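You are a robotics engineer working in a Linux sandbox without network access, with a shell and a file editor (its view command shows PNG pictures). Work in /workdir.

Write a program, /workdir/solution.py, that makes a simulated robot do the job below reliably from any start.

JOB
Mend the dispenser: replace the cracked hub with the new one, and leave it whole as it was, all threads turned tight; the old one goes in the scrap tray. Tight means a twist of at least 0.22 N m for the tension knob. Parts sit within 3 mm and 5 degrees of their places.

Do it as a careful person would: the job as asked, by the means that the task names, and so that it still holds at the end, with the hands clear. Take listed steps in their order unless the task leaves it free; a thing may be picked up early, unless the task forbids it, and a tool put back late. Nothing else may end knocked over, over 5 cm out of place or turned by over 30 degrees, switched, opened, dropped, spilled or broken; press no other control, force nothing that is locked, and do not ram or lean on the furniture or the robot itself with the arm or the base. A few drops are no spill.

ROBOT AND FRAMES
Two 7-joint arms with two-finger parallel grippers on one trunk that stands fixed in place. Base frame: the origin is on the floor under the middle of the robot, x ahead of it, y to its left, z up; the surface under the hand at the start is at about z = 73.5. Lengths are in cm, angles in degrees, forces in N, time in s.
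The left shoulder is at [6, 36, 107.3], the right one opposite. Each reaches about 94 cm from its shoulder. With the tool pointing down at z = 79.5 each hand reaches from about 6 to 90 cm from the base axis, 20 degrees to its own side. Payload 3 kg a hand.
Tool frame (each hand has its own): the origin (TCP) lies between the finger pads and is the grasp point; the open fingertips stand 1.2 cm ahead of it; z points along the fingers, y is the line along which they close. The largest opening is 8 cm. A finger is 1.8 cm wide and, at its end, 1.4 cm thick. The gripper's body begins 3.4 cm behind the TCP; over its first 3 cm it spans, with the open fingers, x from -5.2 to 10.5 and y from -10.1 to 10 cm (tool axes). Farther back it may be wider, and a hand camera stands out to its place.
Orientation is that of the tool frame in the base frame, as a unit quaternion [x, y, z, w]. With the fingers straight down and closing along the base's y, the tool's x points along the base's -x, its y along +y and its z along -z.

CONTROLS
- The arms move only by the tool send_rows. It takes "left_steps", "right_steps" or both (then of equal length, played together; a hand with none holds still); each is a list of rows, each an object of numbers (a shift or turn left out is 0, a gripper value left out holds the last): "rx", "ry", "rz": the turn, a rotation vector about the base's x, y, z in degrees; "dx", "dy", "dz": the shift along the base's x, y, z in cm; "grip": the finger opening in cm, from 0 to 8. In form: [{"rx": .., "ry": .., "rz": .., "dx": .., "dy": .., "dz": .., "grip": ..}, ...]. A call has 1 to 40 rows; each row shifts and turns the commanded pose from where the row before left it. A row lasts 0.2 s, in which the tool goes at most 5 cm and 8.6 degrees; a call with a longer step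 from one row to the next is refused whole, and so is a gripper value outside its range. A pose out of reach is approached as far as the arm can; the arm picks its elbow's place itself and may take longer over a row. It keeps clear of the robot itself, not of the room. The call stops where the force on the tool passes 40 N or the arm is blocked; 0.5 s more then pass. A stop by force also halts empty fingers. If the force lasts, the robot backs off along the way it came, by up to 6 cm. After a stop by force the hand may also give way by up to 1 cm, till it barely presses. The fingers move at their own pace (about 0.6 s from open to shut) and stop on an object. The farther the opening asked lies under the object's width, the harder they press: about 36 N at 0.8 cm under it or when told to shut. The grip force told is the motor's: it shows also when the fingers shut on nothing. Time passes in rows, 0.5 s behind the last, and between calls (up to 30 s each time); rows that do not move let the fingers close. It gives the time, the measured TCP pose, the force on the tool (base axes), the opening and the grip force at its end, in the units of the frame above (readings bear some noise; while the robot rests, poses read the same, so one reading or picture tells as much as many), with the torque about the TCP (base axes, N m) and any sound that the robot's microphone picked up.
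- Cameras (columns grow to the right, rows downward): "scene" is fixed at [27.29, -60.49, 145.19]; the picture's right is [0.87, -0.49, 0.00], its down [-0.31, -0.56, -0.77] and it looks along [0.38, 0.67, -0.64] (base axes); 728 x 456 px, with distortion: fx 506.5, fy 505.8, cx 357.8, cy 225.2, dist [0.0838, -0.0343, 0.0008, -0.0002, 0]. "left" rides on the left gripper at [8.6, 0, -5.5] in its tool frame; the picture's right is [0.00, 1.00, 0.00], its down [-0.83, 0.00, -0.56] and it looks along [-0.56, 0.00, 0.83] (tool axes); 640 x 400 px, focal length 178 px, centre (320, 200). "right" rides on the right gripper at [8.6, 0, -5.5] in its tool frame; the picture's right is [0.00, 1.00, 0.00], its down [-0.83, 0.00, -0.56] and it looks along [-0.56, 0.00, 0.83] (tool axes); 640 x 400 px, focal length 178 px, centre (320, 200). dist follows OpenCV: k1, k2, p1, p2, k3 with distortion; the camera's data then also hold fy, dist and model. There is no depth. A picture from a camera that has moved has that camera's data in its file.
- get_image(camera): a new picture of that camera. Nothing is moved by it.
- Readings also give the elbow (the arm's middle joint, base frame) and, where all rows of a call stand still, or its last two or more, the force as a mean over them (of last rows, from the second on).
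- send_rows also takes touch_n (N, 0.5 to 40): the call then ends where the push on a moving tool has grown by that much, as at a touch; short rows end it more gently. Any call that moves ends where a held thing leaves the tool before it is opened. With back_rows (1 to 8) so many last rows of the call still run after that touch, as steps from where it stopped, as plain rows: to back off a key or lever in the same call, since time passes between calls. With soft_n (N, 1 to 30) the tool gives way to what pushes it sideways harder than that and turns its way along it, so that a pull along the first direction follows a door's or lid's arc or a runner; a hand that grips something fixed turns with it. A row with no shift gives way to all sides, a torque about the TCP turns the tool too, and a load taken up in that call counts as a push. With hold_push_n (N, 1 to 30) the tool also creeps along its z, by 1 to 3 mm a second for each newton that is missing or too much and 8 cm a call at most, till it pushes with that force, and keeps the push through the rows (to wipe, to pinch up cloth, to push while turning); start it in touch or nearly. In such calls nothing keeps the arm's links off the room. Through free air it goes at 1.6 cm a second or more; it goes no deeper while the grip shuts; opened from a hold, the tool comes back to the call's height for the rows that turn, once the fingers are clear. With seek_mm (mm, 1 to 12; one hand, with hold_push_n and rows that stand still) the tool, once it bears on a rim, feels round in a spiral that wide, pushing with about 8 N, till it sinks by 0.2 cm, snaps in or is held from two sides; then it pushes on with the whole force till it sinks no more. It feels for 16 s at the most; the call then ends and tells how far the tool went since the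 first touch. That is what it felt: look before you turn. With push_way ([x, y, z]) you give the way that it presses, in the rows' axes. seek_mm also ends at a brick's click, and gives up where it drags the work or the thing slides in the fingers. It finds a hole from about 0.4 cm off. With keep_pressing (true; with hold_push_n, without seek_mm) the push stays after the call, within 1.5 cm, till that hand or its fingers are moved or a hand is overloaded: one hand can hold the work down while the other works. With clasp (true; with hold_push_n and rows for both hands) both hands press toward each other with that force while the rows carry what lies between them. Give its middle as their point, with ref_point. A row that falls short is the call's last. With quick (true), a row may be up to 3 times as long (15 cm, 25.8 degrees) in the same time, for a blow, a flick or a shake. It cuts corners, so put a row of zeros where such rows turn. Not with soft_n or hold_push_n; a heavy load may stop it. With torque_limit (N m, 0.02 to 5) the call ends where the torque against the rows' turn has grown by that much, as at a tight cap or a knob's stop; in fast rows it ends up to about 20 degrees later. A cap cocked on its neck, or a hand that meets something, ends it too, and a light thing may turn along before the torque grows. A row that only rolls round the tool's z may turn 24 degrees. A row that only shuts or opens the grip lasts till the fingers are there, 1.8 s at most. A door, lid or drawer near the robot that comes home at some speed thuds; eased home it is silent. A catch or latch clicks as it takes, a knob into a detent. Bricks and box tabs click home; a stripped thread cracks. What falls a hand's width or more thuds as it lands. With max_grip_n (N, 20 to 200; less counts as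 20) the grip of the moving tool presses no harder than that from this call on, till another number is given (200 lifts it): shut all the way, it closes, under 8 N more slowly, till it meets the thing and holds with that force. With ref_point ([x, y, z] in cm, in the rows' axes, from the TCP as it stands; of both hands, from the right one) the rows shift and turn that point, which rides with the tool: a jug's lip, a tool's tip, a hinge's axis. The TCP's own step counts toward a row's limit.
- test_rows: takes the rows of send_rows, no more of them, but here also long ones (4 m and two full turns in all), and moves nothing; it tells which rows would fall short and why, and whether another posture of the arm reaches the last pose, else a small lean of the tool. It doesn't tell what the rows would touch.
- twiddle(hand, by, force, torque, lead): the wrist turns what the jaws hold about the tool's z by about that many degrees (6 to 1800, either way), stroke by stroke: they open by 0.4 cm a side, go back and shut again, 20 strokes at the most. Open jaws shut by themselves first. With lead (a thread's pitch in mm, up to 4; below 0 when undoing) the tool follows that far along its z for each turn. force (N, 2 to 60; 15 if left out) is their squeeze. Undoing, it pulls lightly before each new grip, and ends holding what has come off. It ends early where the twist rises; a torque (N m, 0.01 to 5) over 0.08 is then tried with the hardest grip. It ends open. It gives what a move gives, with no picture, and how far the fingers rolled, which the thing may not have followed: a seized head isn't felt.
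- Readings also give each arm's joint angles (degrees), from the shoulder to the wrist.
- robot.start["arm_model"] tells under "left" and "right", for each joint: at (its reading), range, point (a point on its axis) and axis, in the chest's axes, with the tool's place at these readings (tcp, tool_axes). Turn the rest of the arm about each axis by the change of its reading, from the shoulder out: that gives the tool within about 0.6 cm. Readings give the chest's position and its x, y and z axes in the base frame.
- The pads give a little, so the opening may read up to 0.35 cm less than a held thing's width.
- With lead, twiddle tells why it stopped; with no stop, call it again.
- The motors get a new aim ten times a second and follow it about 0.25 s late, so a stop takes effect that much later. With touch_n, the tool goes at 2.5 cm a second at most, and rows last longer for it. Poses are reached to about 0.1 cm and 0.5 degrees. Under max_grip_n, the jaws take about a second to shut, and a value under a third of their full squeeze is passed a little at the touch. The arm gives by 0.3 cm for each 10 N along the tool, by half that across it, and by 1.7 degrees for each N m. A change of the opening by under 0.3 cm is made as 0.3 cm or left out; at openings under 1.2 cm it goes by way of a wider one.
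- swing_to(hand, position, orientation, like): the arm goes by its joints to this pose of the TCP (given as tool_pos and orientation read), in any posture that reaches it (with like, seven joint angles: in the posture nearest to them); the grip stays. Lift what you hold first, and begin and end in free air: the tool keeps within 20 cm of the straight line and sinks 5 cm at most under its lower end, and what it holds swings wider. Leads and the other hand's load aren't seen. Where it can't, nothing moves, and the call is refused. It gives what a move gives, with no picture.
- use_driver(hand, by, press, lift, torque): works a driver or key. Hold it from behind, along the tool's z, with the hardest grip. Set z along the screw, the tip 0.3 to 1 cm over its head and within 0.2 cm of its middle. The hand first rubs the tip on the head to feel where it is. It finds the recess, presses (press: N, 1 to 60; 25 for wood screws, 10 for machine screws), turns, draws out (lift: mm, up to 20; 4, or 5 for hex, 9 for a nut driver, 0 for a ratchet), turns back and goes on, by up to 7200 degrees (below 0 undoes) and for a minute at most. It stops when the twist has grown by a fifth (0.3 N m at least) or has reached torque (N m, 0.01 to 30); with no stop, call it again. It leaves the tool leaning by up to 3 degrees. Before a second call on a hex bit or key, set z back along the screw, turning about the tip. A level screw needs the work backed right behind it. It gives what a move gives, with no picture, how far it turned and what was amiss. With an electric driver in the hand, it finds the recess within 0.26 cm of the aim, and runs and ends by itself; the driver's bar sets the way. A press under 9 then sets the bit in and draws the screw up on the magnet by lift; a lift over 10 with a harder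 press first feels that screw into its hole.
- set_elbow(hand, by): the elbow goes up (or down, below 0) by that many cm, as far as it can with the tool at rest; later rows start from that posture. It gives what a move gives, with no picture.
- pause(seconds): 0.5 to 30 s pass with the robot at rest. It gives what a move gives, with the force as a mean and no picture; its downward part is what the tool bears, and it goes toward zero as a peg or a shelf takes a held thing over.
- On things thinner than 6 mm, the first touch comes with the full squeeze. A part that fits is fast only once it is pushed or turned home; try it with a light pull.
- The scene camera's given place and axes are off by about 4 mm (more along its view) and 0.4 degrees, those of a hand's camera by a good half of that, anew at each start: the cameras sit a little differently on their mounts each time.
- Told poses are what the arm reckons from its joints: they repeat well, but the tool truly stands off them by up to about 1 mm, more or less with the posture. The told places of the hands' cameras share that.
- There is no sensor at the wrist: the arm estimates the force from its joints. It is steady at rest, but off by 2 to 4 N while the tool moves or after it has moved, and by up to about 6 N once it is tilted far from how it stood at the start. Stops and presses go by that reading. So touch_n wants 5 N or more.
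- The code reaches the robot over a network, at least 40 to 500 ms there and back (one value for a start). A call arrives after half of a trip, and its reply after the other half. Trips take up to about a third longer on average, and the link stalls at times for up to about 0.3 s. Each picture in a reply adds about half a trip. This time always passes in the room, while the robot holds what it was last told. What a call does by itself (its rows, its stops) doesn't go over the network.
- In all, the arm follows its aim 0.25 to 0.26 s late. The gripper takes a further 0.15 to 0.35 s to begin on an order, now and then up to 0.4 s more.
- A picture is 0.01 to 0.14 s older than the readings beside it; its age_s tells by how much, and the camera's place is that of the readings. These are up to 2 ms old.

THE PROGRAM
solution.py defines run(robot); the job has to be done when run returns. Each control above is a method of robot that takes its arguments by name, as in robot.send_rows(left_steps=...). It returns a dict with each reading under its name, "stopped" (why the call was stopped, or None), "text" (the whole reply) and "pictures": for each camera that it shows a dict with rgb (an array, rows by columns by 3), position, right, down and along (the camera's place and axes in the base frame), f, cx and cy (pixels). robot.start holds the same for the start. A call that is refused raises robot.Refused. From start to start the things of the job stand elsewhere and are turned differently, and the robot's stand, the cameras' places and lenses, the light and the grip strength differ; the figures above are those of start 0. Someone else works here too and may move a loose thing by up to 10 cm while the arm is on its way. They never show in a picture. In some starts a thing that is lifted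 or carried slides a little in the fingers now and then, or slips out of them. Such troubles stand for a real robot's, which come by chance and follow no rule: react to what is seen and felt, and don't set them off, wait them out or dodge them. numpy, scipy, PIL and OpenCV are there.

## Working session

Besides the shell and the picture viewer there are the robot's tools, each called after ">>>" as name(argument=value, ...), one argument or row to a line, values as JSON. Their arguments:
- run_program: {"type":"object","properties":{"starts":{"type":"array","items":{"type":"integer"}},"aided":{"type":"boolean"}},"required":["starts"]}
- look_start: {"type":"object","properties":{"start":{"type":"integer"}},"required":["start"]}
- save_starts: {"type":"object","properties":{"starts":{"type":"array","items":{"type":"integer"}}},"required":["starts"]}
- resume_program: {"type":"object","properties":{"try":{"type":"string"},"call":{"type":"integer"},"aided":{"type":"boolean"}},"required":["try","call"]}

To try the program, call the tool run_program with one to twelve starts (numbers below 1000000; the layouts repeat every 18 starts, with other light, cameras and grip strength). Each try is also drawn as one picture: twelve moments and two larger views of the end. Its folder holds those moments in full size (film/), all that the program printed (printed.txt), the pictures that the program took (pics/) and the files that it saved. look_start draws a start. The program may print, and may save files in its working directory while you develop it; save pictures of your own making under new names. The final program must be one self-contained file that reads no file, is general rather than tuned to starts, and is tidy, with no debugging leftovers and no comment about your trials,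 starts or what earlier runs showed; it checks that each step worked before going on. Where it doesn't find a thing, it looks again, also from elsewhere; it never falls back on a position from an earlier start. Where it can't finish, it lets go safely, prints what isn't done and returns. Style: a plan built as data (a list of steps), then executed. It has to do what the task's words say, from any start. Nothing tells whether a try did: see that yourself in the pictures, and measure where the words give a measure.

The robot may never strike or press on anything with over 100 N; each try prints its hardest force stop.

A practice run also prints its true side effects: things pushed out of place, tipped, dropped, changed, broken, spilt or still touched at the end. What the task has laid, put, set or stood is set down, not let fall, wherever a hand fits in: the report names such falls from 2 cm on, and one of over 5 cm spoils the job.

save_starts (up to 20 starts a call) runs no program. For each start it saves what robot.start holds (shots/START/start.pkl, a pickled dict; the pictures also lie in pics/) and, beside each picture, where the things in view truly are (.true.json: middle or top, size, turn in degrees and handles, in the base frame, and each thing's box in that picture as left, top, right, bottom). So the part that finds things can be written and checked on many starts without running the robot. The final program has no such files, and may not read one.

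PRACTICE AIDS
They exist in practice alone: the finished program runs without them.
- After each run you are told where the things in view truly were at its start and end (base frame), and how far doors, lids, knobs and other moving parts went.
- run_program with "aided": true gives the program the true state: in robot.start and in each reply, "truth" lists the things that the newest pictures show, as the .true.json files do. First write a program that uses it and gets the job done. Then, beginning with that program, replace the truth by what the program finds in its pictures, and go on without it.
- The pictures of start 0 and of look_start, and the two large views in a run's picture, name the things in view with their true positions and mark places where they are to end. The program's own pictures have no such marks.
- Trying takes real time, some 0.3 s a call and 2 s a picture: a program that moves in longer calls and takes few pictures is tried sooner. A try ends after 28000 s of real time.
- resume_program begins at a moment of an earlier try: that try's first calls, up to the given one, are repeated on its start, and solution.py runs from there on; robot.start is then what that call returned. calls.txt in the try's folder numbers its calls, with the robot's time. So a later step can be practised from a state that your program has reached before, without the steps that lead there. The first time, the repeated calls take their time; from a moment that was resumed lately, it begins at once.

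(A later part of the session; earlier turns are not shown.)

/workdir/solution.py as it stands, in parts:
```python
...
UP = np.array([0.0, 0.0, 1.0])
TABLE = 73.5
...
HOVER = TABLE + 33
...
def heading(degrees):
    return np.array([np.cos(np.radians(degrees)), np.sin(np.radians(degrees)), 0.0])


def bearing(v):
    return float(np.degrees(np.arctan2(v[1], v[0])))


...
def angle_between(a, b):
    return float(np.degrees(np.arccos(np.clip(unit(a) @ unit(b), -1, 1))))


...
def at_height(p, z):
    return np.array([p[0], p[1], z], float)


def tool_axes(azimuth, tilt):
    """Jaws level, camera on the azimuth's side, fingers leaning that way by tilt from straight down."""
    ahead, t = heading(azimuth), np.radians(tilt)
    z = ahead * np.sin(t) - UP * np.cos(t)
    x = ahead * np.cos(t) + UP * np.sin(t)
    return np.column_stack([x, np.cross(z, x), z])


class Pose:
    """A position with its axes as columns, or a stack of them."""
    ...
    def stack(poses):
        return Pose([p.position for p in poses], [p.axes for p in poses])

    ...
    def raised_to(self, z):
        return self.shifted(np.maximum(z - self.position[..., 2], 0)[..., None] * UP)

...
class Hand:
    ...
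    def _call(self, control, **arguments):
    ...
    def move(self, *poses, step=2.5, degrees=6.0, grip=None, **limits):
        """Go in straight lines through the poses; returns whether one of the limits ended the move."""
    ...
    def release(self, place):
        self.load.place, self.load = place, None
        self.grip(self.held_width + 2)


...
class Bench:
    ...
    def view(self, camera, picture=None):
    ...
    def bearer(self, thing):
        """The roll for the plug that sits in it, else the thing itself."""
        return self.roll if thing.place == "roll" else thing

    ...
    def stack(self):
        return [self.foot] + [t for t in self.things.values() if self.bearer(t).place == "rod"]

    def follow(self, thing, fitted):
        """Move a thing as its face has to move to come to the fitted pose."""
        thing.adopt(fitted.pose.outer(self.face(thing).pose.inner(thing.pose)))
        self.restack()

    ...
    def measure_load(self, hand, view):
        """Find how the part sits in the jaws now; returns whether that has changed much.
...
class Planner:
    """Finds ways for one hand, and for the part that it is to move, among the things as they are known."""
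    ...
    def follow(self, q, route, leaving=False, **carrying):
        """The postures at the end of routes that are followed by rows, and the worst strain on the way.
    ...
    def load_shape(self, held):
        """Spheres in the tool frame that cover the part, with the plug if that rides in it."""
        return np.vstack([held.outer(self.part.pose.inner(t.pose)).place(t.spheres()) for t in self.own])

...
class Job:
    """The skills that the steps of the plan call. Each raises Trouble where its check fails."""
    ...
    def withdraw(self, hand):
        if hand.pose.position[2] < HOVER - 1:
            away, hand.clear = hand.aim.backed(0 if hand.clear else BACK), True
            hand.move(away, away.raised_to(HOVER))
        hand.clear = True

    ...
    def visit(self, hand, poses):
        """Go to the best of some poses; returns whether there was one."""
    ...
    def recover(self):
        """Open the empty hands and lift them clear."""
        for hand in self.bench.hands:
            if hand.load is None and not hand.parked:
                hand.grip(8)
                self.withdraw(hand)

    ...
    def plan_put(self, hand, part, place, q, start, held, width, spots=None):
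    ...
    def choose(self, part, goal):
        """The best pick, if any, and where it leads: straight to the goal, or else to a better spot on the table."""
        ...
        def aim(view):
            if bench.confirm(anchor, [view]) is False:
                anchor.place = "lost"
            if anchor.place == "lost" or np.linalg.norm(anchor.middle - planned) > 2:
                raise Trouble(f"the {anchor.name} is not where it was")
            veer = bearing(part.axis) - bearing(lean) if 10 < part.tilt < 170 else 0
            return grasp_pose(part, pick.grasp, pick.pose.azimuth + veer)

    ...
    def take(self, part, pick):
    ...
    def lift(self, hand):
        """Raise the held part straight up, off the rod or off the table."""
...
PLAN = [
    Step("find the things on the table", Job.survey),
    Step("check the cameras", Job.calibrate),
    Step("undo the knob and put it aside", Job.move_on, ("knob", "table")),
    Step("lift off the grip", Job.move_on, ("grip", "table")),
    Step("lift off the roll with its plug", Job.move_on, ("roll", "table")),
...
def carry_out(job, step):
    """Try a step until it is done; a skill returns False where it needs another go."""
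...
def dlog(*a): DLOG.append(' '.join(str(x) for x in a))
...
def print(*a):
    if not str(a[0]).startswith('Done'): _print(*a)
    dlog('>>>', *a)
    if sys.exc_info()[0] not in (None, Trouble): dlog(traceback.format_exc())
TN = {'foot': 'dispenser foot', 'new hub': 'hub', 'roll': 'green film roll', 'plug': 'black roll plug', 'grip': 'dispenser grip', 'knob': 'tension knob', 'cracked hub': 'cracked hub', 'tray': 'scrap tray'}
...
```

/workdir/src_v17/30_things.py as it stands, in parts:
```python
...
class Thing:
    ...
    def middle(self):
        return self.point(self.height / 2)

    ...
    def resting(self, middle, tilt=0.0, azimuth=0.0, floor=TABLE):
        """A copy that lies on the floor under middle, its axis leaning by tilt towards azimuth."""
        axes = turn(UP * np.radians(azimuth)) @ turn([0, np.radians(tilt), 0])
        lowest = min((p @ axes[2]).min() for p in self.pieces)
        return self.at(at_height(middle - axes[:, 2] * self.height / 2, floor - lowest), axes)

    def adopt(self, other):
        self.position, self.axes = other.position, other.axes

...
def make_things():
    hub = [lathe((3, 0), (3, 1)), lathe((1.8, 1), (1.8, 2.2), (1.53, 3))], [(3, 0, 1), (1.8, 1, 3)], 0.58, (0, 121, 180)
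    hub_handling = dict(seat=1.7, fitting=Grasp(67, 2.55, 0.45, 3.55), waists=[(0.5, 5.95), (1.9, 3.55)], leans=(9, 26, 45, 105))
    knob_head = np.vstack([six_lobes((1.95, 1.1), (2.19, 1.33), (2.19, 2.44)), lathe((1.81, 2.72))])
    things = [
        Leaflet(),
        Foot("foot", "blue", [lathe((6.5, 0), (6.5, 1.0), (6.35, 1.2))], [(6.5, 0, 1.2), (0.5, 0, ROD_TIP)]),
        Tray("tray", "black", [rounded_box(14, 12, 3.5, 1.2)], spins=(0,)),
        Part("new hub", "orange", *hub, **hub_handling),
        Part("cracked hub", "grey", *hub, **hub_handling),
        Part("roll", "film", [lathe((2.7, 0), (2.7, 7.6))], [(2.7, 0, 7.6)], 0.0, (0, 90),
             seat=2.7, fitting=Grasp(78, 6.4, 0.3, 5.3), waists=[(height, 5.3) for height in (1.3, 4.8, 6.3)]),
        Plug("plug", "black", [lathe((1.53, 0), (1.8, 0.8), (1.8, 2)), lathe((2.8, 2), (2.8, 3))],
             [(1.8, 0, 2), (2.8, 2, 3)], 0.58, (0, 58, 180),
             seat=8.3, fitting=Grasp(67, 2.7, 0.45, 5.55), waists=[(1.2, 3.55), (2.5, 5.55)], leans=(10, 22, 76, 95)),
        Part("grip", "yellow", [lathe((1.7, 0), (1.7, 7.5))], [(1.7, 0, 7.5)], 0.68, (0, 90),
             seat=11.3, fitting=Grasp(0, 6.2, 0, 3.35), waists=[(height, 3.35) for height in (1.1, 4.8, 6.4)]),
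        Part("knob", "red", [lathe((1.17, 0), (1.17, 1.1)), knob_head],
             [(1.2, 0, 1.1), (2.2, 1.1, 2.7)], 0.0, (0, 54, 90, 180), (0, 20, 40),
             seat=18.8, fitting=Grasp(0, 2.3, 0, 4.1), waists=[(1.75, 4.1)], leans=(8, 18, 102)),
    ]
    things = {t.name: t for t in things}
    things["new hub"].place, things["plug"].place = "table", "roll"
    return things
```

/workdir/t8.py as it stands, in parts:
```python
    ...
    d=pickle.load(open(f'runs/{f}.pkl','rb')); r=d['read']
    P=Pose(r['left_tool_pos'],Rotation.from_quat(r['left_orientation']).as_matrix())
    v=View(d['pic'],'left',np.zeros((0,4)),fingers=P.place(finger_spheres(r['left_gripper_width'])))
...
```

```bash
cd /workdir; sed -i 's/(0, 121, 180)/(0, 125, 180)/' src/30_things.py; cat > collect.py <<'EOF'

# ======== DEV: drop the parts and take pictures of them
def _run(robot):
    job = Job(robot); b = job.bench; rng = np.random.default_rng(int(abs(robot.start['left_tool_pos'][0]) * 1000))
    for step in PLAN[:2]: carry_out(job, step)
    def sync():
        b.view('scene'); T = dict(robot.truth)
        for h in b.hands: b.view(h.side); T.update(robot.truth)
        for p in b.things.values():
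            t = T.get(TN.get(p.name))
            if isinstance(p, Part) and t and b.bearer(p).place in ('lost', 'table') and t['centre'][2] > 73:
                if p is b.plug and t['centre'][2] > 80: continue
                p.adopt(p.resting(np.array(t['centre']), t['tilt'], 0)); p.place = 'table'
    for name in ('knob', 'grip', 'roll', 'cracked hub', 'new hub'):
        part = b.things[name]
        try:
            pick, place = job.choose(part, 'table'); hand = pick.hand; job.take(part, pick); job.lift(hand)
            put = job.plan_put(hand, part, 'table', hand.q, hand.aim, hand.grasp, hand.width)
            hand.move(*put.route[:-1], step=2)
            az = hand.aim.azimuth; tilt = angle_between(hand.aim.axes[:, 2], -UP)
            new = rng.uniform(40, 75) if tilt < 35 else rng.uniform(-15, 25)
            pose = Pose(hand.aim.position + UP * rng.uniform(0, 3), tool_axes(az, new))
            try: hand.move(pose)
            except Trouble as t: print(t)
            hand.release('lost'); hand._call('pause', seconds=3); hand.clear = True; job.withdraw(hand)
        except Exception as t:
            print(name, repr(t))
            for h in b.hands:
                if h.load is not None: h.release('lost')
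            job.recover()
        sync()
    dlog('GENERAL', robot.n)
    for x, y in [(58, 20), (58, -15), (66, 42)]:
        hand = min(b.hands, key=lambda h: abs(h.arm.shoulder[1] - y) - 30 * (not h.parked))
        try: job.visit(hand, [Pose([x, y, HOVER + 2], tool_axes(a, 20)) for a in range(-180, 180, 30)])
        except Trouble as t: print(t)
        b.view(hand.side); b.view('scene')
    for p in b.things.values():
        if not isinstance(p, Part) or p.place != 'table': continue
        hand = job.main if p.middle[1] > -15 else job.helper
        a0 = bearing(p.middle - hand.arm.shoulder); c = at_height(p.middle, TABLE + 14) + np.r_[rng.normal(0, 1, 2), 0]
        for side in (60, -60):
            try:
                if job.visit(hand, [Pose(c - heading(a0 + side + d) * t / 6, tool_axes(a0 + side + d, t)) for d in (-30, 0, 30) for t in (-15, 0, 15)]):
                    b.view(hand.side); dlog('CLOSE', p.name, robot.n)
            except Trouble as t: print(t)
EOF
./build.sh dev; cat collect.py >> solution.py; python -c "import solution"; cat build.sh
```

```text
1954 solution.py
#!/bin/bash
cd /workdir; cat src/[0-9]*.py > solution.py; [ "$1" = dev ] && cat devtail.py >> solution.py; python3 -c "import ast;ast.parse(open('/workdir/solution.py').read())"; wc -l solution.py
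```

>>> run_program(
  starts=[0,1,2,3,4,5,6,7,8,9,10,11],
  aided=true,
)

```text
start 0: the program ran to its end; ended at 419 s after 127 calls; force stops 0; side effects: none; picture: runs/019_start0/film.png
truly, at the start (base frame, cm): dispenser foot middle [68.9, 11.0, 83.3], turned -103.0 degrees; hub middle [59.4, -11.6, 75.0], turned 144.0 degrees; green film roll middle [68.9, 11.0, 80.0], turned -103.0 degrees; black roll plug middle [68.9, 11.0, 83.3], turned -103.0 degrees; dispenser grip middle [68.9, 11.0, 88.5], turned -103.0 degrees; tension knob middle [68.9, 11.0, 93.6], turned -103.0 degrees; cracked hub middle [68.9, 11.0, 76.7], turned -103.0 degrees; scrap top [61.0, -26.0, 73.9], turned -90.0 degrees; scrap tray middle [61.0, -26.0, 75.2], turned -90.0 degrees
truly, at the end (base frame, cm): dispenser foot middle [68.9, 11.0, 83.3], turned -103.0 degrees; hub middle [59.4, -11.6, 75.0], turned 144.0 degrees; green film roll middle [68.9, 10.9, 80.0], turned -98.0 degrees; black roll plug middle [68.9, 11.0, 83.3], turned -56.0 degrees; dispenser grip middle [61.9, 25.1, 75.1], turned -119.0 degrees; tension knob middle [39.9, 19.8, 74.8], turned -115.0 degrees; cracked hub middle [68.9, 11.0, 76.7], turned -103.0 degrees; scrap top [61.0, -26.0, 73.9], turned -90.0 degrees
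roll AttributeError("'NoneType' object has no attribute 'route'")
cracked hub AttributeError("'NoneType' object has no attribute 'hand'")
The roll has been moved.
new hub Trouble('things are no longer where the move was planned for')

start 1: the program ran to its end; ended at 454 s after 134 calls; force stops 0; side effects: none; picture: runs/019_start1/film.png
truly, at the start (base frame, cm): dispenser foot middle [67.1, 19.6, 83.3], turned -117.0 degrees; hub middle [74.8, 3.6, 75.0], turned -174.0 degrees; green film roll middle [67.1, 19.6, 80.0], turned -117.0 degrees; black roll plug middle [67.1, 19.6, 83.3], turned -117.0 degrees; dispenser grip middle [67.1, 19.6, 88.5], turned -117.0 degrees; tension knob middle [67.1, 19.6, 93.6], turned -117.0 degrees; cracked hub middle [67.1, 19.6, 76.7], turned -117.0 degrees; scrap top [74.8, -11.3, 73.9], turned 5.0 degrees
truly, at the end (base frame, cm): dispenser foot middle [67.1, 19.6, 83.3], turned -117.0 degrees; hub middle [49.8, -6.8, 75.0], turned -157.0 degrees; green film roll middle [67.1, 19.6, 80.0], turned -114.0 degrees; black roll plug middle [67.1, 19.6, 83.3], turned -70.0 degrees; dispenser grip middle [46.2, 11.4, 75.1], turned 50.0 degrees; tension knob middle [38.6, 34.2, 74.8], turned -86.0 degrees; cracked hub middle [67.1, 19.7, 76.7], turned -117.0 degrees; scrap top [74.8, -11.3, 73.9], turned 5.0 degrees
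roll AttributeError("'NoneType' object has no attribute 'route'")
cracked hub AttributeError("'NoneType' object has no attribute 'hand'")
the new hub has slipped out of the jaws
new hub AttributeError("'NoneType' object has no attribute 'place' and no __dict__ for setting new attributes")

start 2: the program ran to its end; ended at 393 s after 113 calls; force stops 0; side effects: none; picture: runs/019_start2/film.png
truly, at the start (base frame, cm): dispenser foot middle [63.7, 6.6, 83.3], turned -17.0 degrees; hub middle [78.3, -8.4, 75.0], turned 43.0 degrees; green film roll middle [63.7, 6.6, 80.0], turned -17.0 degrees; black roll plug middle [63.7, 6.6, 83.3], turned -17.0 degrees; dispenser grip middle [63.7, 6.6, 88.5], turned -17.0 degrees; tension knob middle [63.7, 6.6, 93.6], turned -17.0 degrees; cracked hub middle [63.7, 6.6, 76.7], turned -17.0 degrees; scrap top [61.0, -21.0, 73.9], turned -90.0 degrees; scrap tray middle [61.0, -21.0, 75.2], turned -90.0 degrees; leaflet middle [88.7, 22.7, 86.8], turned -96.0 degrees
truly, at the end (base frame, cm): dispenser foot middle [63.7, 6.6, 83.3], turned -17.0 degrees; hub middle [78.3, -8.4, 75.0], turned 43.0 degrees; green film roll middle [63.7, 6.6, 80.0], turned -13.0 degrees; black roll plug middle [63.7, 6.6, 83.3], turned 34.0 degrees; dispenser grip middle [51.8, -9.6, 75.1], turned 45.0 degrees; tension knob middle [32.2, 22.1, 74.8], turned 75.0 degrees; cracked hub middle [63.7, 6.6, 76.7], turned -18.0 degrees; scrap top [61.0, -21.0, 73.9], turned -90.0 degrees
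the left arm was stopped in row 12 (left hand): the arm was blocked (hand on something outside); the commanded pose is now the measured one
roll AttributeError("'NoneType' object has no attribute 'route'")
cracked hub AttributeError("'NoneType' object has no attribute 'hand'")
The roll has been moved.
new hub Trouble('things are no longer where the move was planned for')

start 3: the program ran to its end; ended at 423 s after 129 calls; force stops 0; side effects: none; picture: runs/019_start3/film.png
truly, at the start (base frame, cm): dispenser foot middle [73.9, 25.3, 83.3], turned -88.0 degrees; hub middle [61.1, 11.5, 75.0], turned 118.0 degrees; green film roll middle [73.9, 25.3, 80.0], turned -88.0 degrees; black roll plug middle [73.9, 25.3, 83.3], turned -88.0 degrees; dispenser grip middle [73.9, 25.3, 88.5], turned -88.0 degrees; tension knob middle [73.9, 25.3, 93.6], turned -88.0 degrees; cracked hub middle [73.9, 25.3, 76.7], turned -88.0 degrees; scrap top [71.0, -16.0, 73.9], turned -90.0 degrees; scrap tray middle [71.0, -16.0, 75.2], turned -90.0 degrees
truly, at the end (base frame, cm): dispenser foot middle [73.9, 25.3, 83.3], turned -88.0 degrees; hub middle [61.1, 11.5, 75.0], turned 118.0 degrees; green film roll middle [73.9, 25.4, 80.0], turned -79.0 degrees; black roll plug middle [73.9, 25.3, 83.3], turned -43.0 degrees; dispenser grip middle [58.1, 34.5, 75.1], turned 66.0 degrees; tension knob middle [65.3, 24.6, 75.2], turned -135.0 degrees; cracked hub middle [73.9, 25.4, 76.7], turned -88.0 degrees; scrap top [71.0, -16.0, 73.9], turned -90.0 degrees; leaflet middle [102.5, 10.6, 86.8], turned -97.0 degrees; scrap tray middle [71.0, -16.0, 75.2], turned -90.0 degrees
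roll AttributeError("'NoneType' object has no attribute 'route'")
cracked hub AttributeError("'NoneType' object has no attribute 'hand'")
The roll has been moved.
new hub Trouble('things are no longer where the move was planned for')

start 4: the program ran to its end; ended at 401 s after 121 calls; force stops 0; side effects: none; picture: runs/019_start4/film.png
truly, at the start (base frame, cm): dispenser foot middle [55.7, 17.2, 83.3], turned -76.0 degrees; hub middle [72.7, 7.3, 75.0], turned -127.0 degrees; green film roll middle [55.7, 17.2, 80.0], turned -76.0 degrees; black roll plug middle [55.7, 17.2, 83.3], turned -76.0 degrees; dispenser grip middle [55.7, 17.2, 88.5], turned -76.0 degrees; tension knob middle [55.7, 17.2, 93.6], turned -76.0 degrees; cracked hub middle [55.7, 17.2, 76.7], turned -76.0 degrees; scrap top [58.8, -5.5, 73.9], turned 167.0 degrees; scrap tray middle [58.8, -5.5, 75.2], turned 167.0 degrees
truly, at the end (base frame, cm): dispenser foot middle [55.7, 17.1, 83.3], turned -76.0 degrees; hub middle [72.7, 7.3, 75.0], turned -127.0 degrees; green film roll middle [55.8, 17.1, 80.0], turned -76.0 degrees; black roll plug middle [55.7, 17.1, 83.3], turned -31.0 degrees; dispenser grip middle [72.2, 48.9, 75.1], turned 73.0 degrees; tension knob middle [43.0, 39.9, 75.2], turned 101.0 degrees; cracked hub middle [55.8, 17.1, 76.7], turned -77.0 degrees; scrap top [58.8, -5.5, 73.9], turned 167.0 degrees
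the left arm was stopped in row 12 (left hand): the arm was blocked (forearm on something outside); the commanded pose is now the measured one
roll AttributeError("'NoneType' object has no attribute 'route'")
cracked hub AttributeError("'NoneType' object has no attribute 'hand'")
The roll has been moved.
new hub Trouble('things are no longer where the move was planned for')

start 5: the program ran to its end; ended at 272 s after 60 calls; force stops 0; side effects: none; picture: runs/019_start5/film.png
truly, at the start (base frame, cm): dispenser foot middle [80.2, 32.2, 83.3], turned -134.0 degrees; hub middle [79.5, 13.2, 75.0], turned 175.0 degrees; green film roll middle [80.2, 32.2, 80.0], turned -134.0 degrees; black roll plug middle [80.2, 32.2, 83.3], turned -134.0 degrees; dispenser grip middle [80.2, 32.2, 88.5], turned -134.0 degrees; tension knob middle [80.2, 32.2, 93.6], turned -134.0 degrees; cracked hub middle [80.2, 32.2, 76.7], turned -134.0 degrees; scrap top [85.7, -7.2, 73.9], turned 62.0 degrees; scrap tray middle [85.7, -7.2, 75.2], turned 62.0 degrees
truly, at the end (base frame, cm): dispenser foot middle [80.2, 32.1, 83.3], turned -133.0 degrees; hub middle [79.5, 13.2, 75.0], turned 175.0 degrees; green film roll middle [80.2, 32.1, 80.0], turned -127.0 degrees; black roll plug middle [80.2, 32.1, 83.3], turned -85.0 degrees; dispenser grip middle [61.6, 25.3, 75.1], turned 54.0 degrees; tension knob middle [47.5, 32.2, 74.8], turned 143.0 degrees; cracked hub middle [80.2, 32.1, 76.7], turned -133.0 degrees; scrap top [85.7, -7.2, 73.9], turned 62.0 degrees
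the left arm was stopped in row 10 (left hand): the arm was blocked (hand on something outside); the commanded pose is now the measured one
grip Trouble('the left arm fell short of its aim')
Traceback (most recent call last):
  File "solution.py", line 1979, in _run
    hand.release('lost'); hand._call('pause', seconds=3); hand.clear = True; job.withdraw(hand)
                                                                             ~~~~~~~~~~~~^^^^^^
  File "solution.py", line 1446, in withdraw
    hand.move(away, away.raised_to(HOVER))
    ~~~~~~~~~^^^^^^^^^^^^^^^^^^^^^^^^^^^^^
  File "solution.py", line 917, in move
    self.fail(pose, "fell short of its aim")
    ~~~~~~~~~^^^^^^^^^^^^^^^^^^^^^^^^^^^^^^^
  File "solution.py", line 883, in fail
    raise Trouble(f"the {self.side} arm {what}")
<run_path>.Trouble: the left arm fell short of its aim

During handling of the above exception, another exception occurred:

Traceback (most recent call last):
  File "solution.py", line 1950, in run
    try: _run(rec)
         ~~~~^^^^^
  File "solution.py", line 1984, in _run
    job.recover()
    ~~~~~~~~~~~^^
  File "solution.py", line 1485, in recover
    self.withdraw(hand)
    ~~~~~~~~~~~~~^^^^^^
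  File "solution.py", line 1446, in withdraw
    hand.move(away, away.raised_to(HOVER))
    ~~~~~~~~~^^^^^^^^^^^^^^^^^^^^^^^^^^^^^
  File "solution.py", line 917, in move
    self.fail(pose, "fell short of its aim")
    ~~~~~~~~~^^^^^^^^^^^^^^^^^^^^^^^^^^^^^^^
  File "solution.py", line 883, in fail
    raise Trouble(f"the {self.side} arm {what}")
<run_path>.Trouble: the left arm fell short of its aim

start 6: the program ran to its end; ended at 437 s after 127 calls; force stops 0; side effects: none; picture: runs/019_start6/film.png
truly, at the start (base frame, cm): dispenser foot middle [72.2, 19.6, 83.3], turned -145.0 degrees; hub middle [75.6, -0.5, 75.0], turned -158.0 degrees; green film roll middle [72.2, 19.6, 80.0], turned -145.0 degrees; black roll plug middle [72.2, 19.6, 83.3], turned -145.0 degrees; dispenser grip middle [72.2, 19.6, 88.5], turned -145.0 degrees; tension knob middle [72.2, 19.6, 93.6], turned -145.0 degrees; cracked hub middle [72.2, 19.6, 76.7], turned -145.0 degrees; scrap top [66.0, -16.0, 73.9], turned -90.0 degrees; scrap tray middle [66.0, -16.0, 75.2], turned -90.0 degrees
truly, at the end (base frame, cm): dispenser foot middle [72.2, 19.6, 83.3], turned -144.0 degrees; hub middle [75.6, -0.5, 75.0], turned -158.0 degrees; green film roll middle [72.1, 19.5, 80.0], turned -122.0 degrees; black roll plug middle [72.2, 19.6, 83.3], turned -82.0 degrees; dispenser grip middle [52.6, 0.9, 75.1], turned -40.0 degrees; tension knob middle [60.2, 27.9, 74.8], turned -55.0 degrees; cracked hub middle [72.2, 19.6, 76.7], turned -143.0 degrees; scrap top [66.0, -16.0, 73.9], turned -90.0 degrees; leaflet middle [97.3, 13.5, 86.8], turned -83.0 degrees
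roll AttributeError("'NoneType' object has no attribute 'route'")
cracked hub AttributeError("'NoneType' object has no attribute 'hand'")
The roll has been moved.
new hub Trouble('things are no longer where the move was planned for')

start 7: the program ran to its end; ended at 411 s after 127 calls; force stops 0; side effects: none; picture: runs/019_start7/film.png
truly, at the start (base frame, cm): dispenser foot middle [64.2, 13.0, 83.3], turned -104.0 degrees; hub middle [79.3, 23.0, 75.0], turned 151.0 degrees; green film roll middle [64.2, 13.0, 80.0], turned -104.0 degrees; black roll plug middle [64.2, 13.0, 83.3], turned -104.0 degrees; dispenser grip middle [64.2, 13.0, 88.5], turned -104.0 degrees; tension knob middle [64.2, 13.0, 93.6], turned -104.0 degrees; cracked hub middle [64.2, 13.0, 76.7], turned -104.0 degrees; scrap top [66.0, -11.0, 73.9], turned -90.0 degrees; scrap tray middle [66.0, -11.0, 75.2], turned -90.0 degrees
truly, at the end (base frame, cm): dispenser foot middle [64.2, 13.0, 83.3], turned -104.0 degrees; hub middle [79.3, 23.0, 75.0], turned 151.0 degrees; green film roll middle [64.2, 12.9, 80.0], turned -98.0 degrees; black roll plug middle [64.3, 13.0, 83.3], turned -58.0 degrees; dispenser grip middle [44.3, 32.9, 75.1], turned 90.0 degrees; tension knob middle [41.9, 8.5, 74.8], turned -97.0 degrees; cracked hub middle [64.2, 13.0, 76.7], turned -104.0 degrees; scrap top [66.0, -11.0, 73.9], turned -90.0 degrees; scrap tray middle [66.0, -11.0, 75.2], turned -90.0 degrees
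roll AttributeError("'NoneType' object has no attribute 'route'")
cracked hub AttributeError("'NoneType' object has no attribute 'hand'")
The roll has been moved.
new hub Trouble('things are no longer where the move was planned for')

start 8: the program ran to its end; ended at 418 s after 125 calls; force stops 0; side effects: none; picture: runs/019_start8/film.png
truly, at the start (base frame, cm): dispenser foot middle [68.7, 19.6, 83.3], turned -71.0 degrees; hub middle [79.2, -0.1, 75.0], turned 38.0 degrees; green film roll middle [68.7, 19.6, 80.0], turned -71.0 degrees; black roll plug middle [68.7, 19.6, 83.3], turned -71.0 degrees; dispenser grip middle [68.7, 19.6, 88.5], turned -71.0 degrees; tension knob middle [68.7, 19.6, 93.6], turned -71.0 degrees; cracked hub middle [68.7, 19.6, 76.7], turned -71.0 degrees; scrap top [71.0, -16.0, 73.9], turned -90.0 degrees; scrap tray middle [71.0, -16.0, 75.2], turned -90.0 degrees
truly, at the end (base frame, cm): dispenser foot middle [68.7, 19.6, 83.3], turned -71.0 degrees; hub middle [79.2, -0.1, 75.0], turned 38.0 degrees; green film roll middle [68.7, 19.7, 80.0], turned -68.0 degrees; black roll plug middle [68.7, 19.6, 83.3], turned -26.0 degrees; dispenser grip middle [58.8, 18.1, 75.1], turned 58.0 degrees; tension knob middle [39.5, 38.8, 75.6], turned 124.0 degrees; cracked hub middle [68.7, 19.6, 76.7], turned -70.0 degrees; scrap top [71.0, -16.0, 73.9], turned -90.0 degrees
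roll AttributeError("'NoneType' object has no attribute 'route'")
cracked hub AttributeError("'NoneType' object has no attribute 'hand'")
The roll has been moved.
new hub Trouble('things are no longer where the move was planned for')

start 9: the program ran to its end; ended at 431 s after 129 calls; force stops 0; side effects: none; picture: runs/019_start9/film.png
truly, at the start (base frame, cm): dispenser foot middle [69.6, 21.2, 83.3], turned -121.0 degrees; hub middle [78.0, 6.6, 75.0], turned -13.0 degrees; green film roll middle [69.6, 21.2, 80.0], turned -121.0 degrees; black roll plug middle [69.6, 21.2, 83.3], turned -121.0 degrees; dispenser grip middle [69.6, 21.2, 88.5], turned -121.0 degrees; tension knob middle [69.6, 21.2, 93.6], turned -121.0 degrees; cracked hub middle [69.6, 21.2, 76.7], turned -121.0 degrees; scrap top [66.0, -11.0, 73.9], turned -90.0 degrees; scrap tray middle [66.0, -11.0, 75.2], turned -90.0 degrees
truly, at the end (base frame, cm): dispenser foot middle [69.6, 21.2, 83.3], turned -121.0 degrees; hub middle [78.0, 6.6, 75.0], turned -13.0 degrees; green film roll middle [69.5, 21.2, 80.0], turned -114.0 degrees; black roll plug middle [69.6, 21.3, 83.3], turned -69.0 degrees; dispenser grip middle [54.5, 38.7, 75.1], turned -89.0 degrees; tension knob middle [36.5, 12.9, 74.8], turned 54.0 degrees; cracked hub middle [69.5, 21.2, 76.7], turned -119.0 degrees; scrap top [66.0, -11.0, 73.9], turned -90.0 degrees; scrap tray middle [66.0, -11.0, 75.2], turned -90.0 degrees
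roll AttributeError("'NoneType' object has no attribute 'route'")
cracked hub AttributeError("'NoneType' object has no attribute 'hand'")
The roll has been moved.
new hub Trouble('things are no longer where the move was planned for')

start 10: the program ran to its end; ended at 403 s after 127 calls; force stops 0; side effects: none; picture: runs/019_start10/film.png
truly, at the start (base frame, cm): dispenser foot middle [60.4, 8.1, 83.3], turned -114.0 degrees; hub middle [68.7, -7.6, 75.0], turned 84.0 degrees; green film roll middle [60.4, 8.1, 80.0], turned -114.0 degrees; black roll plug middle [60.4, 8.1, 83.3], turned -114.0 degrees; dispenser grip middle [60.4, 8.1, 88.5], turned -114.0 degrees; tension knob middle [60.3, 8.1, 93.6], turned -114.0 degrees; cracked hub middle [60.4, 8.1, 76.7], turned -114.0 degrees; scrap top [56.0, -26.0, 73.9], turned -90.0 degrees; scrap tray middle [56.0, -26.0, 75.2], turned -90.0 degrees
truly, at the end (base frame, cm): dispenser foot middle [60.4, 8.1, 83.3], turned -114.0 degrees; hub middle [68.7, -7.6, 75.0], turned 84.0 degrees; green film roll middle [60.3, 8.1, 80.0], turned -108.0 degrees; black roll plug middle [60.3, 8.0, 83.3], turned -72.0 degrees; dispenser grip middle [56.4, -9.4, 75.1], turned 67.0 degrees; tension knob middle [38.9, 26.1, 74.8], turned -67.0 degrees; cracked hub middle [60.3, 8.0, 76.7], turned -114.0 degrees; scrap top [56.0, -26.0, 73.9], turned -90.0 degrees
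roll AttributeError("'NoneType' object has no attribute 'route'")
cracked hub AttributeError("'NoneType' object has no attribute 'hand'")
The roll has been moved.
new hub Trouble('things are no longer where the move was planned for')

start 11: the program ran to its end; ended at 427 s after 125 calls; force stops 0; side effects: none; picture: runs/019_start11/film.png
truly, at the start (base frame, cm): dispenser foot middle [69.2, 10.0, 83.3], turned -72.0 degrees; hub middle [79.7, -6.5, 75.0], turned -38.0 degrees; green film roll middle [69.2, 10.0, 80.0], turned -72.0 degrees; black roll plug middle [69.2, 10.0, 83.3], turned -72.0 degrees; dispenser grip middle [69.2, 10.0, 88.5], turned -72.0 degrees; tension knob middle [69.2, 10.0, 93.6], turned -72.0 degrees; cracked hub middle [69.2, 10.0, 76.7], turned -72.0 degrees; scrap top [66.0, -16.0, 73.9], turned -90.0 degrees; scrap tray middle [66.0, -16.0, 75.2], turned -90.0 degrees
truly, at the end (base frame, cm): dispenser foot middle [69.2, 10.0, 83.3], turned -72.0 degrees; hub middle [79.7, -6.5, 75.0], turned -38.0 degrees; green film roll middle [69.1, 10.0, 80.0], turned -63.0 degrees; black roll plug middle [69.1, 10.0, 83.3], turned -20.0 degrees; dispenser grip middle [52.6, -10.1, 75.1], turned 81.0 degrees; tension knob middle [37.3, 16.9, 74.8], turned -58.0 degrees; cracked hub middle [69.2, 10.0, 76.7], turned -72.0 degrees; scrap top [66.0, -16.0, 73.9], turned -90.0 degrees
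roll AttributeError("'NoneType' object has no attribute 'route'")
cracked hub AttributeError("'NoneType' object has no attribute 'hand'")
The roll has been moved.
new hub Trouble('things are no longer where the move was planned for')
```

```bash
cd /workdir; python - <<'EOF'
s=open('collect.py').read()
s=s.replace("for step in PLAN[:2]: carry_out(job, step)","for step in PLAN[:4]: carry_out(job, step)")
s=s.replace("for name in ('knob', 'grip', 'roll', 'cracked hub', 'new hub'):","for name in ('roll', 'cracked hub', 'new hub'):")
s=s.replace("job.lift(hand)\n","job.lift(hand); b.measure_load(hand, b.view(hand.side))\n")
a=s.index("            new = rng.uniform"); e=s.index("            hand.release('lost'); hand._call")
s=s[:a]+'''            P = Planner(b, hand, part)
            for k in range(20):
                new = rng.uniform(40, 75) if tilt < 35 else rng.uniform(-30, 30)
                pose = Pose(hand.aim.position + UP * rng.uniform(0, 3), tool_axes(az, new))
                route = [Pose.stack([p]) for p in (hand.aim, pose, pose.raised_to(HOVER))]
                if P.follow(hand.q, route, load=P.load_shape(hand.grasp))[1][0] < 1.5:
                    hand.move(pose); break
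'''+s[e:]
s=s.replace("if not isinstance(p, Part) or p.place != 'table': continue","if not isinstance(p, Part) or p.place != 'table' or p.name in ('knob', 'grip') and rng.uniform() < 0.75: continue")
s=s.replace("        sync()\n    dlog","        if name == 'roll': b.plug.place = 'lost'\n        sync()\n    dlog")
s=s.replace("if p is b.plug and t['centre'][2] > 80: continue","if p is b.plug and t['centre'][2] > 79: continue")
s=s.replace("            pick, place = job.choose","            b.review = lambda views: []\n            pick, place = job.choose")
open('collect.py','w').write(s)
EOF
./build.sh dev; cat collect.py >> solution.py; python -c "import solution"; grep -c CLOSE runs/019_start*/dev.txt | tr '\n' ' '
```

```text
1954 solution.py
runs/019_start0/dev.txt:8 runs/019_start1/dev.txt:7 runs/019_start10/dev.txt:8 runs/019_start11/dev.txt:7 runs/019_start2/dev.txt:4 runs/019_start3/dev.txt:8 runs/019_start4/dev.txt:6 runs/019_start5/dev.txt:0 runs/019_start6/dev.txt:8 runs/019_start7/dev.txt:8 runs/019_start8/dev.txt:7 runs/019_start9/dev.txt:8 
```

>>> run_program(
  starts=[12,13],
  aided=true,
)

```text
start 12: the program ran to its end; ended at 476 s after 150 calls; force stops 0; side effects: none; picture: runs/020_start12/film.png
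truly, at the start (base frame, cm): dispenser foot middle [64.2, 8.3, 83.3], turned -99.0 degrees; hub middle [85.5, 19.0, 75.0], turned 138.0 degrees; green film roll middle [64.2, 8.3, 80.0], turned -99.0 degrees; black roll plug middle [64.2, 8.3, 83.3], turned -99.0 degrees; dispenser grip middle [64.2, 8.3, 88.5], turned -99.0 degrees; tension knob middle [64.2, 8.3, 93.6], turned -99.0 degrees; cracked hub middle [64.2, 8.3, 76.7], turned -99.0 degrees; scrap top [66.0, -16.0, 73.9], turned -90.0 degrees; scrap tray middle [66.0, -16.0, 75.2], turned -90.0 degrees
truly, at the end (base frame, cm): dispenser foot middle [64.2, 8.3, 83.3], turned -99.0 degrees; hub middle [76.7, 29.6, 75.0], turned 127.0 degrees; green film roll middle [47.1, 31.6, 77.3], turned -93.0 degrees; black roll plug middle [47.1, 31.7, 80.6], turned -49.0 degrees; dispenser grip middle [46.8, -4.0, 77.2], turned -1.0 degrees; tension knob middle [44.0, 14.0, 74.8], turned -94.0 degrees; cracked hub middle [46.7, -29.9, 75.0], turned -100.0 degrees; scrap top [66.0, -16.0, 73.9], turned -90.0 degrees

start 13: the program ran to its end; ended at 509 s after 152 calls; force stops 0; side effects: none; picture: runs/020_start13/film.png
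truly, at the start (base frame, cm): dispenser foot middle [67.2, -1.6, 83.3], turned -73.0 degrees; hub middle [87.1, -10.4, 75.0], turned -88.0 degrees; green film roll middle [67.2, -1.6, 80.0], turned -73.0 degrees; black roll plug middle [67.2, -1.6, 83.3], turned -73.0 degrees; dispenser grip middle [67.2, -1.6, 88.5], turned -73.0 degrees; tension knob middle [67.2, -1.6, 93.6], turned -73.0 degrees; cracked hub middle [67.2, -1.6, 76.7], turned -73.0 degrees; scrap top [71.0, -26.0, 73.9], turned -90.0 degrees; scrap tray middle [71.0, -26.0, 75.2], turned -90.0 degrees
truly, at the end (base frame, cm): dispenser foot middle [67.2, -1.6, 83.3], turned -73.0 degrees; hub middle [62.6, -34.6, 75.5], turned 61.0 degrees; green film roll middle [49.0, -19.8, 76.2], turned -1.0 degrees; black roll plug middle [49.0, -16.5, 76.3], turned -2.0 degrees; dispenser grip middle [50.0, 22.9, 77.2], turned -21.0 degrees; tension knob middle [47.1, -10.0, 74.8], turned 118.0 degrees; cracked hub middle [47.1, -32.2, 75.0], turned -28.0 degrees; scrap top [71.0, -26.0, 73.9], turned -90.0 degrees; scrap tray middle [71.0, -26.0, 75.2], turned -90.0 degrees
```

```bash
cd /workdir; sed -i 's/rng.uniform(40, 75) if tilt < 35 else rng.uniform(-30, 30)/rng.uniform(65, 95) if tilt < 35 else rng.uniform(-40, 5 + 2 * k)/; s/UP \* rng.uniform(0, 3)/UP * rng.uniform(2, 7)/' collect.py; ./build.sh dev; cat collect.py >> solution.py; python -c "import solution"; grep -c CLOSE runs/020_start*/dev.txt
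```

```text
1954 solution.py
runs/020_start12/dev.txt:6
runs/020_start13/dev.txt:6
```

>>> run_program(
  starts=[0,1,3,4,7,9,10,14,16],
  aided=true,
)

```text
start 0: the program ran to its end; ended at 441 s after 136 calls; force stops 0; side effects: none; picture: runs/021_start0/film.png
truly, at the start (base frame, cm): dispenser foot middle [68.9, 11.0, 83.3], turned -103.0 degrees; hub middle [59.4, -11.6, 75.0], turned 144.0 degrees; green film roll middle [68.9, 11.0, 80.0], turned -103.0 degrees; black roll plug middle [68.9, 11.0, 83.3], turned -103.0 degrees; dispenser grip middle [68.9, 11.0, 88.5], turned -103.0 degrees; tension knob middle [68.9, 11.0, 93.6], turned -103.0 degrees; cracked hub middle [68.9, 11.0, 76.7], turned -103.0 degrees; scrap top [61.0, -26.0, 73.9], turned -90.0 degrees; scrap tray middle [61.0, -26.0, 75.2], turned -90.0 degrees
truly, at the end (base frame, cm): dispenser foot middle [68.9, 11.0, 83.3], turned -103.0 degrees; hub middle [53.2, -4.4, 75.0], turned 141.0 degrees; green film roll middle [82.2, 38.8, 76.1], turned 76.0 degrees; black roll plug middle [85.4, 38.0, 76.2], turned -101.0 degrees; dispenser grip middle [55.9, 38.1, 77.2], turned -5.0 degrees; tension knob middle [49.9, 20.1, 74.8], turned -97.0 degrees; cracked hub middle [68.9, 11.0, 76.7], turned -103.0 degrees; scrap top [61.0, -26.0, 73.9], turned -90.0 degrees; leaflet middle [91.5, 9.1, 86.8], turned -86.0 degrees
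cracked hub AttributeError("'NoneType' object has no attribute 'hand'")

start 1: the program ran to its end; ended at 506 s after 151 calls; force stops 0; side effects: fd hub old on the floor; fd hub old was dropped, not set down; picture: runs/021_start1/film.png
truly, at the start (base frame, cm): dispenser foot middle [67.1, 19.6, 83.3], turned -117.0 degrees; hub middle [74.8, 3.6, 75.0], turned -174.0 degrees; green film roll middle [67.1, 19.6, 80.0], turned -117.0 degrees; black roll plug middle [67.1, 19.6, 83.3], turned -117.0 degrees; dispenser grip middle [67.1, 19.6, 88.5], turned -117.0 degrees; tension knob middle [67.1, 19.6, 93.6], turned -117.0 degrees; cracked hub middle [67.1, 19.6, 76.7], turned -117.0 degrees; scrap top [74.8, -11.3, 73.9], turned 5.0 degrees
truly, at the end (base frame, cm): dispenser foot middle [67.1, 19.6, 83.3], turned -117.0 degrees; hub middle [53.2, -1.3, 75.0], turned -172.0 degrees; green film roll middle [82.7, 47.6, 76.1], turned -147.0 degrees; black roll plug middle [84.7, 44.6, 76.1], turned -135.0 degrees; dispenser grip middle [46.9, 14.1, 77.2], turned -11.0 degrees; tension knob middle [50.0, 32.0, 74.8], turned -116.0 degrees; cracked hub middle [36.2, -43.4, 1.5], turned 31.0 degrees; scrap top [74.8, -11.3, 73.9], turned 5.0 degrees; leaflet middle [97.2, 10.6, 86.8], turned -92.0 degrees

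start 3: the program ran to its end; ended at 497 s after 153 calls; force stops 0; side effects: none; picture: runs/021_start3/film.png
truly, at the start (base frame, cm): dispenser foot middle [73.9, 25.3, 83.3], turned -88.0 degrees; hub middle [61.1, 11.5, 75.0], turned 118.0 degrees; green film roll middle [73.9, 25.3, 80.0], turned -88.0 degrees; black roll plug middle [73.9, 25.3, 83.3], turned -88.0 degrees; dispenser grip middle [73.9, 25.3, 88.5], turned -88.0 degrees; tension knob middle [73.9, 25.3, 93.6], turned -88.0 degrees; cracked hub middle [73.9, 25.3, 76.7], turned -88.0 degrees; scrap top [71.0, -16.0, 73.9], turned -90.0 degrees; scrap tray middle [71.0, -16.0, 75.2], turned -90.0 degrees
truly, at the end (base frame, cm): dispenser foot middle [73.9, 25.3, 83.3], turned -88.0 degrees; hub middle [58.9, 20.0, 75.0], turned 115.0 degrees; green film roll middle [85.7, 51.7, 76.1], turned -137.0 degrees; black roll plug middle [88.1, 49.1, 76.1], turned 24.0 degrees; dispenser grip middle [53.0, 47.0, 77.2], turned 20.0 degrees; tension knob middle [53.1, 29.0, 74.8], turned 98.0 degrees; cracked hub middle [46.7, -15.4, 75.0], turned -85.0 degrees; scrap top [71.0, -16.0, 73.9], turned -90.0 degrees; leaflet middle [102.5, 10.6, 86.8], turned -97.0 degrees
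new hub Trouble('the jaws shut to 0.0 cm instead of 3.5 cm on the new hub')

start 4: the program ran to its end; ended at 496 s after 153 calls; force stops 0; side effects: none; picture: runs/021_start4/film.png
truly, at the start (base frame, cm): dispenser foot middle [55.7, 17.2, 83.3], turned -76.0 degrees; hub middle [72.7, 7.3, 75.0], turned -127.0 degrees; green film roll middle [55.7, 17.2, 80.0], turned -76.0 degrees; black roll plug middle [55.7, 17.2, 83.3], turned -76.0 degrees; dispenser grip middle [55.7, 17.2, 88.5], turned -76.0 degrees; tension knob middle [55.7, 17.2, 93.6], turned -76.0 degrees; cracked hub middle [55.7, 17.2, 76.7], turned -76.0 degrees; scrap top [58.8, -5.5, 73.9], turned 167.0 degrees; scrap tray middle [58.8, -5.5, 75.2], turned 167.0 degrees
truly, at the end (base frame, cm):

start 7: the program ran to its end; ended at 464 s after 148 calls; force stops 0; side effects: none; picture: runs/021_start7/film.png
truly, at the start (base frame, cm): dispenser foot middle [64.2, 13.0, 83.3], turned -104.0 degrees; hub middle [79.3, 23.0, 75.0], turned 151.0 degrees; green film roll middle [64.2, 13.0, 80.0], turned -104.0 degrees; black roll plug middle [64.2, 13.0, 83.3], turned -104.0 degrees; dispenser grip middle [64.2, 13.0, 88.5], turned -104.0 degrees; tension knob middle [64.2, 13.0, 93.6], turned -104.0 degrees; cracked hub middle [64.2, 13.0, 76.7], turned -104.0 degrees; scrap top [66.0, -11.0, 73.9], turned -90.0 degrees; scrap tray middle [66.0, -11.0, 75.2], turned -90.0 degrees
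truly, at the end (base frame, cm): dispenser foot middle [64.3, 13.0, 83.3], turned -104.0 degrees; hub middle [79.9, 36.5, 75.0], turned 85.0 degrees; green film roll middle [50.0, 43.9, 77.3], turned -100.0 degrees; black roll plug middle [50.1, 43.8, 80.6], turned -58.0 degrees; tension knob middle [44.1, 7.9, 74.8], turned -100.0 degrees; cracked hub middle [46.5, -10.4, 75.0], turned -102.0 degrees; scrap top [66.0, -11.0, 73.9], turned -90.0 degrees

start 9: the program ran to its end; ended at 524 s after 159 calls; force stops 0; side effects: none; picture: runs/021_start9/film.png
truly, at the start (base frame, cm): dispenser foot middle [69.6, 21.2, 83.3], turned -121.0 degrees; hub middle [78.0, 6.6, 75.0], turned -13.0 degrees; green film roll middle [69.6, 21.2, 80.0], turned -121.0 degrees; black roll plug middle [69.6, 21.2, 83.3], turned -121.0 degrees; dispenser grip middle [69.6, 21.2, 88.5], turned -121.0 degrees; tension knob middle [69.6, 21.2, 93.6], turned -121.0 degrees; cracked hub middle [69.6, 21.2, 76.7], turned -121.0 degrees; scrap top [66.0, -11.0, 73.9], turned -90.0 degrees; scrap tray middle [66.0, -11.0, 75.2], turned -90.0 degrees
truly, at the end (base frame, cm): dispenser foot middle [69.6, 21.2, 83.3], turned -120.0 degrees; hub middle [77.0, 46.9, 75.0], turned -13.0 degrees; green film roll middle [49.8, 43.8, 76.1], turned -32.0 degrees; black roll plug middle [48.1, 40.9, 76.1], turned -34.0 degrees; dispenser grip middle [50.0, 32.0, 77.2], turned -13.0 degrees; tension knob middle [50.0, 14.0, 74.8], turned 70.0 degrees; cracked hub middle [44.3, -2.8, 75.0], turned -123.0 degrees; scrap top [66.0, -11.0, 73.9], turned -90.0 degrees

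start 10: the program ran to its end; ended at 428 s after 135 calls; force stops 0; side effects: none; picture: runs/021_start10/film.png
truly, at the start (base frame, cm): dispenser foot middle [60.4, 8.1, 83.3], turned -114.0 degrees; hub middle [68.7, -7.6, 75.0], turned 84.0 degrees; green film roll middle [60.4, 8.1, 80.0], turned -114.0 degrees; black roll plug middle [60.4, 8.1, 83.3], turned -114.0 degrees; dispenser grip middle [60.4, 8.1, 88.5], turned -114.0 degrees; tension knob middle [60.3, 8.1, 93.6], turned -114.0 degrees; cracked hub middle [60.4, 8.1, 76.7], turned -114.0 degrees; scrap top [56.0, -26.0, 73.9], turned -90.0 degrees; scrap tray middle [56.0, -26.0, 75.2], turned -90.0 degrees
truly, at the end (base frame, cm): dispenser foot middle [60.4, 8.1, 83.3], turned -114.0 degrees; hub middle [74.1, 34.9, 75.0], turned 84.0 degrees; green film roll middle [56.9, 44.1, 77.3], turned -110.0 degrees; dispenser grip middle [44.0, -4.0, 77.2], turned -31.0 degrees; tension knob middle [50.1, 26.0, 74.8], turned -117.0 degrees; cracked hub middle [60.3, 8.1, 76.7], turned -115.0 degrees; scrap top [56.0, -26.0, 73.9], turned -90.0 degrees; scrap tray middle [56.0, -26.0, 75.2], turned -90.0 degrees; leaflet middle [89.1, 0.8, 86.8], turned -94.0 degrees
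cracked hub AttributeError("'NoneType' object has no attribute 'hand'")

start 14: the program ran to its end; ended at 440 s after 136 calls; force stops 0; side effects: fd hub old was dropped, not set down; picture: runs/021_start14/film.png
truly, at the start (base frame, cm): dispenser foot middle [72.4, 30.4, 83.3], turned -51.0 degrees; hub middle [69.0, 12.0, 75.0], turned 29.0 degrees; green film roll middle [72.4, 30.4, 80.0], turned -51.0 degrees; black roll plug middle [72.4, 30.4, 83.3], turned -51.0 degrees; dispenser grip middle [72.4, 30.4, 88.5], turned -51.0 degrees; tension knob middle [72.4, 30.4, 93.6], turned -51.0 degrees; cracked hub middle [72.4, 30.4, 76.7], turned -51.0 degrees; scrap top [71.0, -6.0, 73.9], turned -90.0 degrees; scrap tray middle [71.0, -6.0, 75.2], turned -90.0 degrees
truly, at the end (base frame, cm):

start 16: the program ran to its end; ended at 435 s after 131 calls; force stops 0; side effects: none; picture: runs/021_start16/film.png
truly, at the start (base frame, cm): dispenser foot middle [66.6, 25.8, 83.3], turned -71.0 degrees; hub middle [73.1, 5.8, 75.0], turned -6.0 degrees; green film roll middle [66.6, 25.8, 80.0], turned -71.0 degrees; black roll plug middle [66.6, 25.8, 83.3], turned -71.0 degrees; dispenser grip middle [66.6, 25.8, 88.5], turned -71.0 degrees; tension knob middle [66.6, 25.8, 93.6], turned -71.0 degrees; cracked hub middle [66.6, 25.8, 76.7], turned -71.0 degrees; scrap top [61.0, -6.0, 73.9], turned -90.0 degrees; scrap tray middle [61.0, -6.0, 75.2], turned -90.0 degrees
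truly, at the end (base frame, cm): dispenser foot middle [66.6, 25.8, 83.3], turned -71.0 degrees; hub middle [39.0, 1.7, 75.0], turned 76.0 degrees; green film roll middle [44.9, 51.2, 77.3], turned -64.0 degrees; black roll plug middle [44.8, 51.1, 80.6], turned -22.0 degrees; dispenser grip middle [46.7, 20.1, 77.2], turned 37.0 degrees; tension knob middle [49.8, 38.0, 74.8], turned 113.0 degrees; cracked hub middle [66.6, 25.8, 76.7], turned -71.0 degrees; scrap top [61.0, -6.0, 73.9], turned -90.0 degrees
cracked hub AttributeError("'NoneType' object has no attribute 'hand'")
```

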